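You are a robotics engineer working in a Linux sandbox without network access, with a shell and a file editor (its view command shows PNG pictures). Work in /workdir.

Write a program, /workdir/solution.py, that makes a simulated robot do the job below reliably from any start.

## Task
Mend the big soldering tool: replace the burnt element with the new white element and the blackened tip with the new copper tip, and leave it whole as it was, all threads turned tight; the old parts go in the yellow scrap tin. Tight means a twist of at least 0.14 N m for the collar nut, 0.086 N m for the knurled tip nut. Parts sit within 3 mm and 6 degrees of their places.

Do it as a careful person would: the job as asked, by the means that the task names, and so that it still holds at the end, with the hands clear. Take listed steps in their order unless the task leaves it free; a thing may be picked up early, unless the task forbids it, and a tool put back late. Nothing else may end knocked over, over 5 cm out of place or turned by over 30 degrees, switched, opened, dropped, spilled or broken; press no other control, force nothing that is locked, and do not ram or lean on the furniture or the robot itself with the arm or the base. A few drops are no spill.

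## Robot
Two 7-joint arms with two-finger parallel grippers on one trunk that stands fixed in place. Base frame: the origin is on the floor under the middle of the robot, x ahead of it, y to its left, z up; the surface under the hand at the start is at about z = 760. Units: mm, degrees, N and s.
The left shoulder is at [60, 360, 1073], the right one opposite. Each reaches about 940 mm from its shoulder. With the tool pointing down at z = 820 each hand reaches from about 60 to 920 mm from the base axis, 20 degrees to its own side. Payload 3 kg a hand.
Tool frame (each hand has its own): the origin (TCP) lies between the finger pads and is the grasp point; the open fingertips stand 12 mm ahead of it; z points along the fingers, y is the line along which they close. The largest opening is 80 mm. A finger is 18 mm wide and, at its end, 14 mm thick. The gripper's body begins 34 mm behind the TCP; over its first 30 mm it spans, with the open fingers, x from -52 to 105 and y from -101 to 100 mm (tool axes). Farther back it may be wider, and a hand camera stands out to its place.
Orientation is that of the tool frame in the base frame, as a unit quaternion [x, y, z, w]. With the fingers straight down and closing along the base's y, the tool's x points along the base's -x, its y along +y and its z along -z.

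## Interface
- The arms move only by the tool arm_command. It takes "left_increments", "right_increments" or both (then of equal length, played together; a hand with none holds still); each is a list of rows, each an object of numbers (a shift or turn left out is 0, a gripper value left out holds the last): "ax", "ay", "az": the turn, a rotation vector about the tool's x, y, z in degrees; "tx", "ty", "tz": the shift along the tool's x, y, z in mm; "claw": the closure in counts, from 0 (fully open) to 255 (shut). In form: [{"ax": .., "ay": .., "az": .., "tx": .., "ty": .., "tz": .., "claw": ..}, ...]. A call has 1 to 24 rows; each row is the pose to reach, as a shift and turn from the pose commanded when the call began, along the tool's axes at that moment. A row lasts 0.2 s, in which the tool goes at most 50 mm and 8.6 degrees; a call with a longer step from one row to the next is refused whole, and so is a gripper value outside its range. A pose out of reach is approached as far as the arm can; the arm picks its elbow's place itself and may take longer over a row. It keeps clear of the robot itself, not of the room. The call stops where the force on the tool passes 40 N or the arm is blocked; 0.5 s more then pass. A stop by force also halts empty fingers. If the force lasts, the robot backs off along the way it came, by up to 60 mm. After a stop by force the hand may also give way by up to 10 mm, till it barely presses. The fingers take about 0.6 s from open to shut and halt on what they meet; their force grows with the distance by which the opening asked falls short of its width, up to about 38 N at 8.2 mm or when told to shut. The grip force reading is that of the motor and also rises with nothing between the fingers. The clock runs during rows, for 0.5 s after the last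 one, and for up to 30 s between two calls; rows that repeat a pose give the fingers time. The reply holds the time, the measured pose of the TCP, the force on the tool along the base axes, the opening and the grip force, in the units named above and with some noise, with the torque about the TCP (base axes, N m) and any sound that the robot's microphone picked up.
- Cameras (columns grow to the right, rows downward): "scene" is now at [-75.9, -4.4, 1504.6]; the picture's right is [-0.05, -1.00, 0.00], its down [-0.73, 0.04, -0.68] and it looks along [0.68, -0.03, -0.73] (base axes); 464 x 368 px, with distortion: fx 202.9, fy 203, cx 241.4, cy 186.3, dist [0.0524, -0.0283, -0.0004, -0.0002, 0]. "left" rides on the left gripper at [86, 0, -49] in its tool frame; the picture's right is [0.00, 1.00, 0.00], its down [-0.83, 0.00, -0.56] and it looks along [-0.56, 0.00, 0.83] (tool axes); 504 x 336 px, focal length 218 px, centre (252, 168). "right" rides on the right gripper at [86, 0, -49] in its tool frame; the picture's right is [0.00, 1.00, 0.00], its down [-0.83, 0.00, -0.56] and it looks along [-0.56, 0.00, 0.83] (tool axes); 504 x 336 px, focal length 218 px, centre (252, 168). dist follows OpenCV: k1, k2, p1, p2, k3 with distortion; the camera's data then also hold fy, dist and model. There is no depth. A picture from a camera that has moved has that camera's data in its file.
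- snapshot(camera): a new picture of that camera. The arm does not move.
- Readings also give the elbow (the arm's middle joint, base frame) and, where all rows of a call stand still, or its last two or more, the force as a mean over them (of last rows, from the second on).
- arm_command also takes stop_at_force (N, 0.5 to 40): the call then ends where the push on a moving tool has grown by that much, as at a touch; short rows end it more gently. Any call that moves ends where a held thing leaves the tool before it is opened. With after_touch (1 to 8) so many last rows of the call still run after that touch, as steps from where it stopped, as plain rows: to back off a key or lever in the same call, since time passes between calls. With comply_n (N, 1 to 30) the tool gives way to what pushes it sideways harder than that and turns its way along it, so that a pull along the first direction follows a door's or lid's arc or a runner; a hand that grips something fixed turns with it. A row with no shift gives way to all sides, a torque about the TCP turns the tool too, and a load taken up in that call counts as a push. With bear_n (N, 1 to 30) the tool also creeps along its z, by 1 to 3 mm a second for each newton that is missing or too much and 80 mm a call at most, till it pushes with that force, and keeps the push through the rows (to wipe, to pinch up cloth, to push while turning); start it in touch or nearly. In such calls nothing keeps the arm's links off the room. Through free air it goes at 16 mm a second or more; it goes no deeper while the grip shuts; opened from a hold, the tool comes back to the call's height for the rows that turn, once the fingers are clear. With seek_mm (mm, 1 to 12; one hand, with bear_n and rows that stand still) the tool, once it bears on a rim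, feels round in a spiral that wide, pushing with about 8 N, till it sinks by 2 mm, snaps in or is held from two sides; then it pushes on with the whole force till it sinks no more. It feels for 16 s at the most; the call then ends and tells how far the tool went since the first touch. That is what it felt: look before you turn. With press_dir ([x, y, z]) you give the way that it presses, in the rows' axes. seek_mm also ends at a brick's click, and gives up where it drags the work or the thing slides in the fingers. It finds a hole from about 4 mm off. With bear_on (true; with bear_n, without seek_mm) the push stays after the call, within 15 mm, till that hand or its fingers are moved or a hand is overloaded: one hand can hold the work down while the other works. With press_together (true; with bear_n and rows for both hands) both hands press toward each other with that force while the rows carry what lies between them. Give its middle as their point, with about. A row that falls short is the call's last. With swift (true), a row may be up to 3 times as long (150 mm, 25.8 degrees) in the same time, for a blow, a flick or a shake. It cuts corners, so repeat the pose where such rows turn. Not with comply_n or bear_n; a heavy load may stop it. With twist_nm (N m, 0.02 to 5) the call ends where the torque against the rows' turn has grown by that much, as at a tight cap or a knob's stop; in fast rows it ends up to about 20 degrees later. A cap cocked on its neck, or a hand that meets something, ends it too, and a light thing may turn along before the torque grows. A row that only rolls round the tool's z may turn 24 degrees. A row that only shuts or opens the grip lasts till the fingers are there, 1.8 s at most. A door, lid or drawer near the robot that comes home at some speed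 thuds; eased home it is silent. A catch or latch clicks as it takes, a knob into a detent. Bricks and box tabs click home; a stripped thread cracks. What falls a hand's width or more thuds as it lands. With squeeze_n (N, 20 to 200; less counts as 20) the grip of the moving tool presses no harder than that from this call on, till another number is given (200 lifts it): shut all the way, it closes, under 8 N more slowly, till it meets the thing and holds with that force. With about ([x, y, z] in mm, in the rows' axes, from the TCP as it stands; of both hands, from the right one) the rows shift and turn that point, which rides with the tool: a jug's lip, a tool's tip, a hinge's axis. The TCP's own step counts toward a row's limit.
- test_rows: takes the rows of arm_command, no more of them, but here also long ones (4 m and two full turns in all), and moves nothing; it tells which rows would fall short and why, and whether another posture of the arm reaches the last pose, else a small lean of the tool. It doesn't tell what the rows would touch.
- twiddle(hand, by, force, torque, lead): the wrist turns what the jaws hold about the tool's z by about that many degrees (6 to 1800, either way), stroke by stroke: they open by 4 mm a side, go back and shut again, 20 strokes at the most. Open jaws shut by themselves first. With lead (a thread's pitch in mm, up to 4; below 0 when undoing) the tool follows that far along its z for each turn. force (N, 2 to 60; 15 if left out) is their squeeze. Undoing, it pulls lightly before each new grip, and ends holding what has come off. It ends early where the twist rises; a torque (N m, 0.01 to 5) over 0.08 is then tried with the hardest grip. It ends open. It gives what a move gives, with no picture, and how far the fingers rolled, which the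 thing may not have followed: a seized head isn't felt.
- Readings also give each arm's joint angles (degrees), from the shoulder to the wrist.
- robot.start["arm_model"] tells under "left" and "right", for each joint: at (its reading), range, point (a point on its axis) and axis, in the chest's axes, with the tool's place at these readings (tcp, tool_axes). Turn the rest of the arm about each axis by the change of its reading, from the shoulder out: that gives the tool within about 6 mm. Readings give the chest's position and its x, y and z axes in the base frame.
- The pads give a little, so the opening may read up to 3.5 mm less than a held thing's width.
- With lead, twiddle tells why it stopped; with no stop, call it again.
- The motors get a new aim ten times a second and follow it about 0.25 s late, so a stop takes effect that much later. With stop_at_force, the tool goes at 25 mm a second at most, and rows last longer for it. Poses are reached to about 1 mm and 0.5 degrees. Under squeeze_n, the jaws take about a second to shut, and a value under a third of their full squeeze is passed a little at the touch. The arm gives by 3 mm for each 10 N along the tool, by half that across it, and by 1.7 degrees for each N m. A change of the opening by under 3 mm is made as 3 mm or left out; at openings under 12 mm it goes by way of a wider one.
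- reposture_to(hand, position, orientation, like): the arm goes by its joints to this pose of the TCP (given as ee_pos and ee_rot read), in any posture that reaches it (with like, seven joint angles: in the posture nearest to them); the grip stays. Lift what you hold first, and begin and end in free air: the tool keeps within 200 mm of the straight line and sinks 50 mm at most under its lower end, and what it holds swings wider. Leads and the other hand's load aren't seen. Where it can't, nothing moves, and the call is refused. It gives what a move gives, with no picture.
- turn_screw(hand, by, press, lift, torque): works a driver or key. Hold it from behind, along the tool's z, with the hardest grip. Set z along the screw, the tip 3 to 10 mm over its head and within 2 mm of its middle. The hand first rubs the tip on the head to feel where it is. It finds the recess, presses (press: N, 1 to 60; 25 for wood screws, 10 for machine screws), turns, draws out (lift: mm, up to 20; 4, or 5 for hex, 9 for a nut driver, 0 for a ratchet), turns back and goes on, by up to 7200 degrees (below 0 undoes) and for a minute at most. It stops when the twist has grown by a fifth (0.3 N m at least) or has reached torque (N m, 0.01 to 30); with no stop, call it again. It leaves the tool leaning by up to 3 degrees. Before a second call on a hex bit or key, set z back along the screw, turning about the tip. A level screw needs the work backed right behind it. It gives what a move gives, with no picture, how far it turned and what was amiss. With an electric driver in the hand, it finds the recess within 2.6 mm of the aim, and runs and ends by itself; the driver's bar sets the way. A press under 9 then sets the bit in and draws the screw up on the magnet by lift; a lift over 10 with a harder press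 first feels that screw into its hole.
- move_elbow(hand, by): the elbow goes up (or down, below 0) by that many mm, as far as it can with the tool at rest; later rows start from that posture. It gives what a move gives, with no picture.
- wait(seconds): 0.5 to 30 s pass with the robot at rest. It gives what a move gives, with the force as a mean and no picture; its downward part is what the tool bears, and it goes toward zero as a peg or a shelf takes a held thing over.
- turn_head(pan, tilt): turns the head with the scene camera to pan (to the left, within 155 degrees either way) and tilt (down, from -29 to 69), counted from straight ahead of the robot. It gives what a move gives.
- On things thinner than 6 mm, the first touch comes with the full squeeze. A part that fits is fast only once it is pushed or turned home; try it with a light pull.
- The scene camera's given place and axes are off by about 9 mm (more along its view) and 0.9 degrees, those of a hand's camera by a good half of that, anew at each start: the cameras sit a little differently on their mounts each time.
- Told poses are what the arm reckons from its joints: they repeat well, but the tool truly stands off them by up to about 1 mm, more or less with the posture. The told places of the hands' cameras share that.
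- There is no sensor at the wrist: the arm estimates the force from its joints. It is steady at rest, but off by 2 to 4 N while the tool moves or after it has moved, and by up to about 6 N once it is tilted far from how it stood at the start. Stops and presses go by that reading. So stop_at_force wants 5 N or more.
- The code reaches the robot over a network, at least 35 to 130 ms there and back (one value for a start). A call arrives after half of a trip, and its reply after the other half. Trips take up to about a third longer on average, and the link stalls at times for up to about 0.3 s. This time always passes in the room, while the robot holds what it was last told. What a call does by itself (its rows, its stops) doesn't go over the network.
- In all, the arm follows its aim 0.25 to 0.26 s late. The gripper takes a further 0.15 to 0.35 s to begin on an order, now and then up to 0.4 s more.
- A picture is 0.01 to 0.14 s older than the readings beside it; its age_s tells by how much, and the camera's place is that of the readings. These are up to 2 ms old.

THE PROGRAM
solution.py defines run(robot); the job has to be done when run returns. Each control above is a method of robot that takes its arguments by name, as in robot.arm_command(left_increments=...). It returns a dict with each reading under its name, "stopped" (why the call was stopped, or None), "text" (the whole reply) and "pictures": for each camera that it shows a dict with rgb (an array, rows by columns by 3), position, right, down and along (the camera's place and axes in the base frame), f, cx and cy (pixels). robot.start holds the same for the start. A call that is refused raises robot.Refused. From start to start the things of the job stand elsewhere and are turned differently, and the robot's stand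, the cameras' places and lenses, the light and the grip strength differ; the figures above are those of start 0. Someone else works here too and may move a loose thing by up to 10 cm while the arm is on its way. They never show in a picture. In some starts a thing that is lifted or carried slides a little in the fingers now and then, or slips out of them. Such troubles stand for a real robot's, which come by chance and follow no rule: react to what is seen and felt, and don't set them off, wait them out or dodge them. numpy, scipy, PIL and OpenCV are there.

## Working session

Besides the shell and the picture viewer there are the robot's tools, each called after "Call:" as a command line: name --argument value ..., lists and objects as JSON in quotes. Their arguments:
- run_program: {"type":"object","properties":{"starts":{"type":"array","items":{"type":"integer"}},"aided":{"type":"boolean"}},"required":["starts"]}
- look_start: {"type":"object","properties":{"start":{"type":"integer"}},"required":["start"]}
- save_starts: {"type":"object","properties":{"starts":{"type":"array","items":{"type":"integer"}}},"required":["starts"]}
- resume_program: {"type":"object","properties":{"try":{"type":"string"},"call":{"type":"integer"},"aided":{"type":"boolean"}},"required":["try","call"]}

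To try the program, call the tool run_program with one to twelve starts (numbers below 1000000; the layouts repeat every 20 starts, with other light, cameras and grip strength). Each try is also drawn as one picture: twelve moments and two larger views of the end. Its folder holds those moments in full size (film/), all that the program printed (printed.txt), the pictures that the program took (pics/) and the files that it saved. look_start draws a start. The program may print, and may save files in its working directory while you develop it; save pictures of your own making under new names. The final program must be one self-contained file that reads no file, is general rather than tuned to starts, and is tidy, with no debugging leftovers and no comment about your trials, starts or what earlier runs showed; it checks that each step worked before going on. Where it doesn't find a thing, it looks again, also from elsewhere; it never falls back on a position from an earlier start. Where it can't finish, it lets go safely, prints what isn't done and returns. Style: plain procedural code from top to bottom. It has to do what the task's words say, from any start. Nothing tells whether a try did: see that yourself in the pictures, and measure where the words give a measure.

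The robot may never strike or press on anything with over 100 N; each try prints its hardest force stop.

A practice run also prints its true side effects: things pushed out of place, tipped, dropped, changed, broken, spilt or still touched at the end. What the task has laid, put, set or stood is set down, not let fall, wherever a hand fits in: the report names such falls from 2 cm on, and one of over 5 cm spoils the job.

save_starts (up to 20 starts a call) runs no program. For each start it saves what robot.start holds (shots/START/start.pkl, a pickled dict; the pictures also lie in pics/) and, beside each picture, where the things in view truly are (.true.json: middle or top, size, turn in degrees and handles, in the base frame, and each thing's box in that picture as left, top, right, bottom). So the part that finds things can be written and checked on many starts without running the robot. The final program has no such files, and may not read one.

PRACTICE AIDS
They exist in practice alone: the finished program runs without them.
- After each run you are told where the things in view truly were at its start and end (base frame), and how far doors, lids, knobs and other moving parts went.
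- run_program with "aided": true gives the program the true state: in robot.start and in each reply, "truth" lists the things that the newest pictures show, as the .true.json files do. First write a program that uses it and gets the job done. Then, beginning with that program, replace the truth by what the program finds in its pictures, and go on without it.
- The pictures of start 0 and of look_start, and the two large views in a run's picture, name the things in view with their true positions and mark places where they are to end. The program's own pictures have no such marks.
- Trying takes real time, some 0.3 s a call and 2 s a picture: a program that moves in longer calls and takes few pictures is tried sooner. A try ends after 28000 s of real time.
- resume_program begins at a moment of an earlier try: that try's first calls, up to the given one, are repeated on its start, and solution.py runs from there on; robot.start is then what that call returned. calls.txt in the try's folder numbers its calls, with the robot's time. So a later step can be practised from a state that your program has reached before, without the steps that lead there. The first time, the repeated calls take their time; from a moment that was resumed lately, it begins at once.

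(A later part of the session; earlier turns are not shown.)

```bash
cd /workdir && cat dev/aided2.py
```

```text
HANDPTS=np.array([(x,y,z) for z in(-34,-50,-70,-100) for x in(-32,0,32) for y in range(-100,101,10)]+[(x,y,z) for z in(-34,-64) for x in(-52,50,70,90,105) for y in(-30,0,30)],float)
def snap(cam='right',name=''):
    r=S['robot'].snapshot(camera=cam); S['reply']=dict(S['reply'],truth=r.get('truth',[])); dbg_snap(cam,name); pic=r['pictures'][cam]
    if name: cv2.imwrite('v_%03d_%s_%s.png'%(_D['n'],name,cam),pic['rgb'][::-1,::-1,::-1] if cam!='scene' else pic['rgb'][:,:,::-1])
def at(u,v,z): return level(S['T']+u*heading(S['u'])+v*heading(S['u']+90),z)
def where(name):
    t=things()
    if name not in t: snap('right'); t=things()
    if name not in t: snap('scene'); t=things()
    return t.get(name)
def inhand(name,tag):
    x=things().get(name)
    if x is None: log('   INHAND',name,tag,'not seen'); return
    d=S['rot'].T@(np.array(x['centre'])-S['pos'])
    log('   INHAND',name.replace(' ','_'),tag,d,'tilt',x['tilt'],'w',S['width'])
    return d
def grab(name,p,z,w,top):
    y=S['u']+35
    move(level(p,top),y,0,opening=w)
    move(level(p,z+40),step=25); snap()
    x=where(name)
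    if x is not None:
        if np.hypot(*(np.array(x['centre'][:2])-p[:2]))>4:
            log('   MOVED',name,p,x); snap('right','moved')
            move(level(p,top)); p=np.array(x['centre']); move(level(p,top)); move(level(p,z+40),step=25)
        elif np.hypot(*(np.array(x['centre'][:2])-p[:2]))>1.5: p=np.array(x['centre'])
    adopt_measured()
    move(level(p,z),y,0,step=8,stop_at_force=8)
    jaws(0)
    S['held']=inhand(name,'grip')
    return p
def lift(name,top):
    why=move(level(S['aim'],top),step=25)
    snap(); inhand(name,'lift')
    return S['width']>3 and not why
def pick(name,p,z,w,top):
    for k in range(3):
        p=grab(name,p,z,w,top)
        if lift(name,top): return
        log('   SLIP',name,where(name)); snap('right','slip'); snap('scene','slip')
        x=where(name)
        if x is None or x['tilt']>10: raise GiveUp('fell')
        p=np.array(x['centre'])
    raise GiveUp('slips')
def carry(name,p,yaw=None,tilt=None):
    why=move(p,yaw,tilt); d=inhand(name,'carry')
    if why or S['width']<3:
        log('   SLIP on the way',name,where(name)); snap('right','slip'); snap('scene','slip'); raise GiveUp('lost')
    if d is not None and S.get('held') is not None and np.linalg.norm(d-S['held'])>2: log('   SLIDE',name,d-S['held']); snap('right','slide')
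def put(name,p,z,w,top,pre=14,force=5,push=None,yaw=None):
    yaw=S['u']+35 if yaw is None else yaw
    carry(name,level(p,top),yaw,0)
    carry(name,level(p,z+pre+8)); adopt_measured()
    why=move(level(p,z+pre),yaw,0,step=4,stop_at_force=6); snap()
    if not why: why=move(level(p,z+4),step=2,stop_at_force=force+1)
    if not why: why=move(level(p,z-6),step=1,stop_at_force=force)
    if S['pos'][2]-z>3:
        inhand(name,'caught'); log('   CAUGHT',name,'dz %.1f'%(S['pos'][2]-z)); snap('right','caught')
        send([{}]*2,(S['aim'],S['aim_rot'],S['yaw'],S['tilt']),bear_n=8,seek_mm=3); adopt_measured()
        move(level(S['aim'],z-6),step=1,stop_at_force=force)
    if push: move(level(p,z-7),step=.6,stop_at_force=push)
    inhand(name,'down'); log('   PUT',name,'dz %.1f'%(S['pos'][2]-z))
    if S['pos'][2]-z>3: snap('right','stuck'); log('   STUCK')
    if w:
        jaws(w); move(level(S['aim'],top))
def scrap(name,length):
    carry(name,at(-60,40,1020)); snap()
    for k in range(3):
        t=where('yellow scrap tin'); c=np.array(t['centre']); y=t['yaw']
        best=None; tilt=-30
        for da in range(-180,180,10):
            if 35<abs(da)<145: continue
            y=S['u']+60+wrap(t['yaw']+da-S['u']-60); ax=attitude(y,tilt)[:,2]
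            if not -60<y<200: continue
            p=level(c+heading(y)*25,765)-ax*length if ax@heading(y)>0 else level(c-heading(y)*25,765)-ax*length
            pts=p+HANDPTS@attitude(y,tilt).T
            gap=min([np.hypot(*(pts[pts[:,2]<top+8][:,:2]-q[:2]).T).min(initial=99)-r for q,r,top in ((at(0,0,0),22,980),(at(0,0,0),50,795),(at(30,100,0),7,826),(at(30,140,0),7,819))])
            sc=min(gap,30)-abs(wrap(da,180))*.2
            if best is None or sc>best[0]: best=(sc,y,ax,p,gap)
        _,y,ax,p,gap=best; log('   TINPLAN',y,gap)
        carry(name,level(p,1000),y,tilt); carry(name,level(p,860)); snap()
        t2=where('yellow scrap tin')
        if np.linalg.norm(np.array(t2['centre'])-c)<3: break
        log('   MOVED tin',t,t2); carry(name,level(p,1020))
    move(p+[0,0,12],step=5,stop_at_force=6)
    move(p-[0,0,8],step=1,stop_at_force=5)
    jaws(30); move(S['aim']-ax*20+[0,0,30]); move(level(p,1020)); snap('right','tin'); move(level(p,1020),S['u']+35,0)
def run(robot):
    begin(robot); t0=_time.time()
    try: job()
    except GiveUp as e: log('FAIL',e); print('FAIL',e)
    log('real',_time.time()-t0)
def job():
    r=S['reply']; d=Rotation.from_quat(r['left_ee_rot']).as_matrix().T@(np.array([400,400,1200])-r['left_ee_pos'])
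    note(S['robot'].arm_command(left_increments=[dict(zip(('tx','ty','tz'),map(float,d*k/12))) for k in range(1,13)])); _D['n']+=1
    c=where('collar nut'); S['T']=T=level(c['centre'],0); S['u']=u=c['yaw']+90
    phi=bearing(T-[60,-360,0])
    move(at(0,0,1100),u+35); move(at(0,0,1040),opening=32); snap('right','survey')
    y0=phi-20
    for y in (y0+180,y0+90,y0):
        move(at(0,0,1010),y); snap()
    z=948.5
    for i in range(16):
        if i==0: move(at(0,0,965),step=10); adopt_measured(); move(at(0,0,z),y0,0,step=6,stop_at_force=8)
        jaws(0)
        roll(180,bear_n=25 if i in(0,10,12,14) else 10)
        jaws(32); z=min(z+.5,952.5)
        move(level(S['aim'],z+1)); roll(-180); settle(at(0,0,z),y0)
        if i>=8:
            jaws(0); why=move(S['aim']+UP*6,step=1,stop_at_force=8)
            if not why: break
            jaws(32); settle(at(0,0,z),y0)
    log('   NUT strokes',i+1)
    P={'knurled tip nut':at(-60,-130,0),'tip sleeve':at(-25,-110,0),'steel barrel':at(45,-140,0),'ceramic spacer':at(-85,-70,0)}
    n='knurled tip nut'; S['held']=inhand(n,'grip')
    if not lift(n,1015): log('   SLIP',n,where(n)); pick(n,T,952.5,32,1015)
    put(n,P[n],780.6,34,1015)
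    n='tip sleeve'; pick(n,T,956,26,1015); put(n,P[n],776,26,1015)
    n='blackened tip'; pick(n,T,958,24,1020); scrap(n,36)
    lo=phi+58; hi=min(lo+90,u+180+25)
    def side(yaw,z): return level(T-3*heading(yaw),z),yaw,45
    def swing(a,b,z0,z1,**k):
        n=math.ceil(abs(b-a)/7); return follow([side(a+(b-a)*i/n,z0+(z1-z0)*i/n) for i in range(1,n+1)],**k)
    def enter(yaw,z):
        p=side(yaw,z)[0]; ax=attitude(yaw,45)[:,2]; q=p-ax*70
        move(at(0,0,1030),yaw,0); move(level(q,1010),yaw,45,opening=58); move(q); snap('right','side'); move(p-ax*20); adopt_measured(); move(p,yaw,45,step=5,stop_at_force=10)
        log('   J',S['reply']['right_joint angles'])
    def leave():
        jaws(58); q=S['aim']-S['aim_rot'][:,2]*70; move(q); move(level(q,1010)); move(at(0,0,1030),S['yaw'],0)
    enter(lo,878); turned=0; z=878
    for i in range(40):
        jaws(0); turned+=hi-lo; z1=min(885,878+turned/180); swing(lo,hi,z,z1); z=z1
        if i<1: log('   J',S['reply']['right_joint angles'])
        if turned>1260:
            why=move(S['aim']+UP*4,step=1,stop_at_force=8)
            if not why: move(S['aim']-UP*4,step=1,stop_at_force=6); break
            move(*side(hi,z))
        jaws(54); swing(hi,lo,z,z)
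    log('   COLLAR turned',turned); leave()
    n='steel barrel'; pick(n,T,934,30,1015); put(n,P[n],818,30,1015)
    n='ceramic spacer'; pick(n,T,883.5,44,960); put(n,P[n],783.5,44,960)
    n='burnt element'; pick(n,T,905,26,980); scrap(n,55)
    n='white element'; move(at(30,100,1000),u+35); snap(); pick(n,np.array(where(n)['centre']),815,26,960); put(n,T,905,26,960,pre=16,push=20)
    n='ceramic spacer'; pick(n,P[n],783.5,44,960); put(n,T,883.5,44,960,pre=60)
    n='steel barrel'; pick(n,P[n],818,30,1015); put(n,T,934,30,1015,pre=70)
    enter(hi,885); turned=0; z=885
    for i in range(40):
        jaws(0); turned+=hi-lo; z1=max(878,885-turned/180)
        if swing(hi,lo,z,z1,twist_nm=.45): break
        z=z1; jaws(54); swing(lo,hi,z,z)
    log('   COLLAR turned',turned); leave()
    n='copper tip'; move(at(30,140,1000),u+35); snap(); pick(n,np.array(where(n)['centre']),797,26,1000); put(n,T,958,24,1020,pre=26)
    n='tip sleeve'; pick(n,P[n],776,28,1015); put(n,T,956,26,1015,pre=30)
    n='knurled tip nut'; pick(n,P[n],780.6,38,1015); put(n,T,952.5,None,1015,pre=40,yaw=y0+180)
    z=952.5
    for i in range(12):
        jaws(0)
        roll(-180,bear_n=8 if i<10 else 16)
        jaws(32); z=max(z-.5,948.5)
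        move(level(S['aim'],z+1)); roll(180); settle(at(0,0,z),y0+180)
    move(at(0,0,1040)); snap('right','end')
```

```bash
cd /workdir && cat dev/aided3.py && cat dev/mock.py && cat dev/mont.py && cat dev/kin.py && ls runs/022_start0 runs/021_start0 runs/021_start0/pics | head -80
```

```text
HANDPTS=np.array([(x,y,z) for z in(-34,-50,-70,-100) for x in(-32,0,32) for y in range(-100,101,10)]+[(x,y,z) for z in(-34,-64) for x in(-52,50,70,90,105) for y in(-30,0,30)],float)
def snap(cam='right',name=''):
    r=S['robot'].snapshot(camera=cam); S['reply']=dict(S['reply'],truth=r.get('truth',[])); dbg_snap(cam,name); pic=r['pictures'][cam]
    if name: cv2.imwrite('v_%03d_%s_%s.png'%(_D['n'],name,cam),pic['rgb'][::-1,::-1,::-1] if cam!='scene' else pic['rgb'][:,:,::-1])
def at(u,v,z): return level(S['T']+u*heading(S['u'])+v*heading(S['u']+90),z)
def where(name):
    t=things()
    if name not in t: snap('right'); t=things()
    if name not in t: snap('scene'); t=things()
    return t.get(name)
def inhand(name,tag):
    x=things().get(name)
    if x is None: log('   INHAND',name,tag,'not seen'); return
    d=S['rot'].T@(np.array(x['centre'])-S['pos'])
    log('   INHAND',name.replace(' ','_'),tag,d,'tilt',x['tilt'],'w',S['width'])
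    return d
def grab(name,p,z,w,top):
    y=S['u']+35
    move(level(p,top),y,0,opening=w)
    move(level(p,z+40),step=25); snap()
    x=where(name)
    if x is not None:
        if np.hypot(*(np.array(x['centre'][:2])-p[:2]))>4:
            log('   MOVED',name,p,x); snap('right','moved')
            move(level(p,top)); p=np.array(x['centre']); move(level(p,top)); move(level(p,z+40),step=25)
        elif np.hypot(*(np.array(x['centre'][:2])-p[:2]))>1.5: p=np.array(x['centre'])
    adopt_measured()
    move(level(p,z),y,0,step=8,stop_at_force=8)
    jaws(0)
    S['held']=inhand(name,'grip')
    return p
def lift(name,top):
    why=move(level(S['aim'],top),step=25)
    snap(); inhand(name,'lift')
    return S['width']>3 and not why
def pick(name,p,z,w,top):
    for k in range(3):
        p=grab(name,p,z,w,top)
        if lift(name,top): return
        log('   SLIP',name,where(name)); snap('right','slip'); snap('scene','slip')
        x=where(name)
        if x is None or x['tilt']>10: raise GiveUp('fell')
        p=np.array(x['centre'])
    raise GiveUp('slips')
def carry(name,p,yaw=None,tilt=None):
    why=move(p,yaw,tilt); d=inhand(name,'carry')
    if why or S['width']<3:
        log('   SLIP on the way',name,where(name)); snap('right','slip'); snap('scene','slip'); raise GiveUp('lost')
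    if d is not None and S.get('held') is not None and np.linalg.norm(d-S['held'])>2: log('   SLIDE',name,d-S['held']); snap('right','slide')
def put(name,p,z,w,top,pre=14,force=5,push=None,yaw=None):
    yaw=S['u']+35 if yaw is None else yaw
    carry(name,level(p,top),yaw,0)
    carry(name,level(p,z+pre+8)); adopt_measured()
    why=move(level(p,z+pre),yaw,0,step=4,stop_at_force=6); snap()
    if not why: why=move(level(p,z+4),step=2,stop_at_force=force+1)
    if not why: why=move(level(p,z-6),step=1,stop_at_force=force)
    if S['pos'][2]-z>3:
        inhand(name,'caught'); log('   CAUGHT',name,'dz %.1f'%(S['pos'][2]-z)); snap('right','caught')
        send([{}]*2,(S['aim'],S['aim_rot'],S['yaw'],S['tilt']),bear_n=8,seek_mm=3); adopt_measured()
        move(level(S['aim'],z-6),step=1,stop_at_force=force)
    if push: move(level(p,z-7),step=.6,stop_at_force=push)
    inhand(name,'down'); log('   PUT',name,'dz %.1f'%(S['pos'][2]-z))
    if S['pos'][2]-z>3: snap('right','stuck'); log('   STUCK')
    if w:
        jaws(w); move(level(S['aim'],top))
def scrap(name,length):
    carry(name,at(-60,40,1020)); snap()
    for k in range(3):
        t=where('yellow scrap tin'); c=np.array(t['centre']); y=t['yaw']
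        best=None; tilt=-30
        for da in range(-180,180,10):
            if 35<abs(da)<145: continue
            y=S['u']+60+wrap(t['yaw']+da-S['u']-60); ax=attitude(y,tilt)[:,2]
            if not -60<y<200: continue
            p=level(c+heading(y)*25,765)-ax*length if ax@heading(y)>0 else level(c-heading(y)*25,765)-ax*length
            pts=p+HANDPTS@attitude(y,tilt).T
            gap=min([np.hypot(*(pts[pts[:,2]<top+8][:,:2]-q[:2]).T).min(initial=99)-r for q,r,top in ((at(0,0,0),22,980),(at(0,0,0),50,795),(at(30,100,0),7,826),(at(30,140,0),7,819))])
            sc=min(gap,30)-abs(wrap(da,180))*.2
            if best is None or sc>best[0]: best=(sc,y,ax,p,gap)
        _,y,ax,p,gap=best; log('   TINPLAN',y,gap)
        carry(name,level(p,1000),y,tilt); carry(name,level(p,860)); snap()
        t2=where('yellow scrap tin')
        if np.linalg.norm(np.array(t2['centre'])-c)<3: break
        log('   MOVED tin',t,t2); carry(name,level(p,1020))
    move(p+[0,0,12],step=5,stop_at_force=6)
    move(p-[0,0,8],step=1,stop_at_force=5)
    jaws(30); move(S['aim']-ax*20+[0,0,30]); move(level(p,1020)); snap('right','tin'); move(level(p,1020),S['u']+35,0)
def run(robot):
    begin(robot); t0=_time.time()
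    try: job()
    except GiveUp as e: log('FAIL',e); print('FAIL',e)
    log('real',_time.time()-t0)
def job():
    r=S['reply']; d=Rotation.from_quat(r['left_ee_rot']).as_matrix().T@(np.array([400,400,1200])-r['left_ee_pos'])
    note(S['robot'].arm_command(left_increments=[dict(zip(('tx','ty','tz'),map(float,d*k/12))) for k in range(1,13)])); _D['n']+=1
    c=where('collar nut'); S['T']=T=level(c['centre'],0); S['u']=u=c['yaw']+90
    phi=bearing(T-[60,-360,0]); views=[]
    def view(p,yaw,tilt=0,tag='cal',**k):
        ps=line(p,yaw,tilt); follow(ps+[ps[-1]]*2,**k)
        r=S['robot'].snapshot(camera='right'); dbg_snap('right',tag)
        views.append(dict(r['pictures']['right'],pos=S['pos'].copy(),rot=S['rot'].copy(),tag=tag,width=S['width'],yaw=yaw,tilt=tilt))
    C=T+[8,-10,0]
    move(level(C,1120),phi-90)
    for y in range(-90,181,30): view(level(C,1040),phi+y)
    move(level(C,1060),u)
    view(level(C,1100),u); view(level(C+heading(u+90)*70,1060),u); view(level(C-heading(u+90)*70,1060),u)
    view(level(C,1050),u,20); view(level(C,1050),u,0); view(level(C,1050),u,-20)
    move(at(0,0,1040),u+35,0)
    for y in (35,125,-20): view(at(0,0,1000),u+y,tag='stack')
    move(at(0,0,1040),u+35,0); move(at(30,120,1040))
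    view(at(30,120,950),u+35,tag='rack'); view(at(30,100,860),u+35,tag='rack',opening=26); view(at(30,140,850),u+35,tag='rack'); view(at(30,140,860),u+5,tag='rack')
    move(at(30,120,1040))
    _pickle.dump(dict(views=views,T=T,u=u,truth=things()),open('views.pkl','wb'))
    if not (abs(T[0]-495)<2 and S['reply']['right_joint angles'] and abs(where('yellow scrap tin')['yaw']+7)<3) and not abs(T[1]+50)<2: return
    y0=phi-20; z=948.5
    move(at(0,0,1040),y0+180,opening=32); move(at(0,0,965),step=10); adopt_measured(); move(at(0,0,z),y0+180,0,step=6,stop_at_force=8)
    for n in (10,15,20,25,30):
        jaws(0); log('   PRESS',n)
        for k in range(3): roll(-15,bear_n=n)
        jaws(32); move(level(S['aim'],z+1)); settle(at(0,0,z),y0+180)
    roll(-180); settle(at(0,0,z),y0)
    for i in range(16):
        jaws(0)
        roll(180,bear_n=(10,15,20,25,30)[i] if i<5 else 10)
        jaws(32); z=min(z+.4,952.5)
        move(level(S['aim'],z+1)); roll(-180); settle(at(0,0,z),y0)
        if i>=9:
            jaws(0); why=move(S['aim']+UP*6,step=1,stop_at_force=8)
            if not why: break
            jaws(32); settle(at(0,0,z),y0)
    n='knurled tip nut'; lift(n,1015); put(n,at(-60,-130,0),780.6,34,1015)
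    n='tip sleeve'; pick(n,T,956,26,1015); put(n,at(-25,-110,0),776,26,1015)
    n='blackened tip'; pick(n,T,958,24,1020); scrap(n,36)
    lo=phi+58; hi=min(lo+90,u+180+25)
    def side(yaw,z): return level(T-3*heading(yaw),z),yaw,45
    p=side(hi,878)[0]; ax=attitude(hi,45)[:,2]; q=p-ax*70
    move(at(0,0,1030),hi,0); move(level(q,1010),hi,45,opening=58); move(q); snap('right','side'); move(p-ax*20); adopt_measured(); move(p,hi,45,step=5,stop_at_force=10)
    log('   COLLARTEST'); jaws(0)
    for k in range(1,25):
        follow([side(hi-3*k+d,878) for d in (2,1,0,0,0)])
        if 'crack' in S['reply']['text']: break
    jaws(54)
# kinematic mock: catches crashes only
import sys,runpy,pickle,json,numpy as np,os
from scipy.spatial.transform import Rotation as Rot
s=int(sys.argv[1]) if len(sys.argv)>1 else 3
class R:
    class Refused(Exception): pass
    def __init__(q):
        q.start=pickle.load(open(f'/workdir/shots/{s}/start.pkl','rb'))
        t=json.load(open(f'/workdir/shots/{s}/pics/000_scene.true.json'))['things']
        c=[x for x in t if x['name']=='collar nut'][0]
        for n in ('tip sleeve','blackened tip','ceramic spacer','burnt element','knurled tip nut','steel barrel'): t=[x for x in t if x['name']!=n]+[dict(c,name=n)]
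        q.start['truth']=t; q.r=dict(q.start); q.p=np.array(q.r['right_ee_pos']); q.R=Rot.from_quat(q.r['right_ee_rot']); q.n=0
    def arm_command(q,right_increments=None,left_increments=None,**k):
        q.n+=1
        if right_increments:
            assert 1<=len(right_increments)<=24
            pp=np.zeros(3);pr=Rot.identity()
            for r in right_increments:
                d=np.array([r.get(a,0) for a in('tx','ty','tz')]);v=Rot.from_rotvec([r.get(a,0) for a in('ax','ay','az')],degrees=True)
                st=(pr.inv()*v).as_rotvec(degrees=True)
                assert np.linalg.norm(d-pp)<=50 and (np.linalg.norm(st)<=8.6 or (np.linalg.norm(st[:2])<1e-6 and abs(st[2])<=24)),(r,st)
                pp,pr=d,v
                if 'claw' in r: assert 0<=r['claw']<=255; q.r['right_gripper_width']=max(10,80*(1-r['claw']/255))
            q.p=q.p+q.R.apply(d);q.R=q.R*v
        q.r.update(right_ee_pos=list(q.p),right_ee_rot=list(q.R.as_quat()),stopped=None,text='')
        return dict(q.r)
    def snapshot(q,camera): return dict(pictures={camera:q.start['pictures'][camera]},truth=q.start['truth'],text='',stopped=None)
os.makedirs('/tmp/mock',exist_ok=True);os.chdir('/tmp/mock')
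r=R();runpy.run_path('/workdir/solution.py')['run'](r);print('calls',r.n)
import sys,cv2,numpy as np,os
# usage: mont.py out scale cols [crop=x0,y0,x1,y1] files...
out,scale,cols=sys.argv[1],float(sys.argv[2]),int(sys.argv[3])
fs=sys.argv[4:];crop=None
if fs[0].startswith('crop='): crop=list(map(int,fs[0][5:].split(',')));fs=fs[1:]
ims=[]
for f in fs:
    im=cv2.imread(f)
    if "rot" in os.environ: im=im[::-1,::-1]
    if crop: im=im[crop[1]:crop[3],crop[0]:crop[2]]
    im=cv2.resize(im,None,fx=scale,fy=scale,interpolation=cv2.INTER_CUBIC)
    cv2.putText(im,os.path.basename(f)[:-4],(3,14),0,0.5,(0,0,255),1)
    ims.append(im)
h=max(i.shape[0] for i in ims);w=max(i.shape[1] for i in ims)
ims=[cv2.copyMakeBorder(i,0,h-i.shape[0],0,w-i.shape[1],0) for i in ims]
while len(ims)%cols: ims.append(ims[0]*0)
cv2.imwrite(out,np.vstack([np.hstack(ims[i:i+cols]) for i in range(0,len(ims),cols)]))
import numpy as np,pickle,math
from scipy.spatial.transform import Rotation as Rot
np.set_printoptions(precision=1,suppress=True,linewidth=200)
def rod(a,t):
    K=np.array([[0,-a[2],a[1]],[a[2],0,-a[0]],[-a[1],a[0],0]]);return np.eye(3)+math.sin(t)*K+(1-math.cos(t))*K@K
class Arm:
    def __init__(s,m,chest):
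        s.at=np.array(m['at']);s.rng=np.array(m['range']);s.pt=np.array(m['point'])+chest;s.ax=np.array(m['axis']);s.ax/=np.linalg.norm(s.ax,axis=1)[:,None]
        s.tcp=np.array(m['tcp'])+chest;s.R=np.array(m['tool_axes']).T
    def fk(s,q):
        R=np.eye(3);t=np.zeros(3);P=[];A=[]
        for i in range(7):
            P.append(R@s.pt[i]+t);A.append(R@s.ax[i])
            Q=rod(s.ax[i],math.radians(q[i]-s.at[i]));t=R@(s.pt[i]-Q@s.pt[i])+t;R=R@Q
        return R@s.tcp+t,R@s.R,np.array(P),np.array(A)
    def ik(s,p,R,q,w=0.0,n=60,ref=None):
        q=np.array(q,float);mid=s.rng.mean(1);half=(s.rng[:,1]-s.rng[:,0])/2
        for it in range(n):
            x,X,P,A=s.fk(q)
            e=np.r_[(p-x)/300,Rot.from_matrix(R@X.T).as_rotvec()]
            J=np.vstack([np.cross(A,x-P).T/300,A.T])
            Ji=J.T@np.linalg.inv(J@J.T+1e-3*np.eye(6))
            g=-w*((q-mid)/half)**5 if ref is None else -w*np.radians(q-ref)
            d=Ji@e+(np.eye(7)-Ji@J)@g*(it<n-8)
            d*=min(1,.4/max(1e-9,np.abs(d).max()))
            q=np.clip(q+np.degrees(d),s.rng[:,0],s.rng[:,1])
        return q,np.linalg.norm(e)
def down(yaw,tilt=0):
    return Rot.from_euler('z',yaw,degrees=True).as_matrix()@Rot.from_euler('y',-tilt,degrees=True).as_matrix()@np.diag([-1.,1,-1])
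d=pickle.load(open('/workdir/shots/2/start.pkl','rb'))
ARM={h:Arm(d['arm_model'][h],np.array(d['chest position'])) for h in('left','right')}
runs/021_start0:
calls.txt
film
film.png
log.txt
pics
printed.txt
solution.py
v_004_survey_right.png
v_098_caught_right.png
v_101_stuck_right.png
v_136_tin_right.png
v_141_side_right.png
v_264_tin_right.png
v_320_side_right.png
v_543_end_right.png

runs/021_start0/pics:
000_left.json
000_left.png
000_right.json
000_right.png
000_scene.json
000_scene.png
005_right.json
005_right.png
009_right.json
009_right.png
011_right.json
011_right.png
014_right.json
014_right.png
113_right.json
113_right.png
117_right.json
117_right.png
119_right.json
119_right.png
123_right.json
123_right.png
128_right.json
128_right.png
133_right.json
133_right.png
137_right.json
137_right.png
145_right.json
145_right.png
150_right.json
150_right.png
152_right.json
152_right.png
155_right.json
155_right.png
162_right.json
162_right.png
168_right.json
168_right.png
257_right.json
257_right.png
261_right.json
261_right.png
266_right.json
266_right.png
273_right.json
273_right.png
277_right.json
277_right.png
281_right.json
281_right.png
289_right.json
289_right.png
293_right.json
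293_right.png
295_right.json
295_right.png
298_right.json
298_right.png
305_right.json
305_right.png
```

View /workdir/start0/pics/000_scene.png

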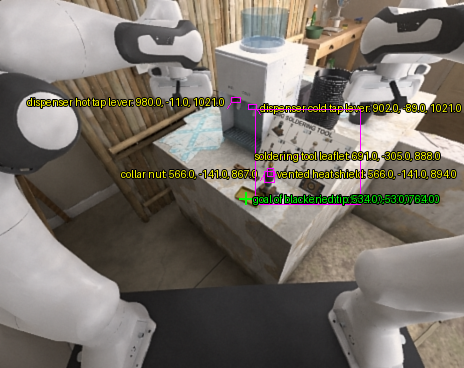

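```bash
cd /workdir && cat > dev/vload.py <<'E'
import pickle,cv2,numpy as np,glob,json
def views(s): return pickle.load(open(f'/workdir/runs/022_start{s}/views.pkl','rb'))
STARTS=[0,1,2,3,8,13,26,39]
def mont(ims,cols,out,scale=1):
    ims=[cv2.resize(np.ascontiguousarray(i),None,fx=scale,fy=scale,interpolation=cv2.INTER_CUBIC) if scale!=1 else np.ascontiguousarray(i) for i in ims]
    h=max(i.shape[0] for i in ims);w=max(i.shape[1] for i in ims)
    ims=[cv2.copyMakeBorder(i,0,h-i.shape[0],0,w-i.shape[1],0) for i in ims]
    while len(ims)%cols: ims.append(ims[0]*0)
    cv2.imwrite(out,np.vstack([np.hstack(ims[i:i+cols]) for i in range(0,len(ims),cols)])[:,:,::-1])
E
cd dev && python3 -c "
from vload import *
v=views(0)['views']
print(len(v), v[0].keys())
mont([x['rgb'][::-1,::-1] for x in v],4,'/workdir/pics/v0.png',0.9)
ims=[pickle.load(open(f'/workdir/shots/{s}/start.pkl','rb'))['pictures']['scene']['rgb'][60:300,100:400] for s in range(20)]
mont(ims,5,'/workdir/pics/scenes.png',1.3)
"
```

```text
23 dict_keys(['position', 'right', 'down', 'along', 'f', 'cx', 'cy', 'age_s', 'rgb', 'pos', 'rot', 'tag', 'width', 'yaw', 'tilt'])
```

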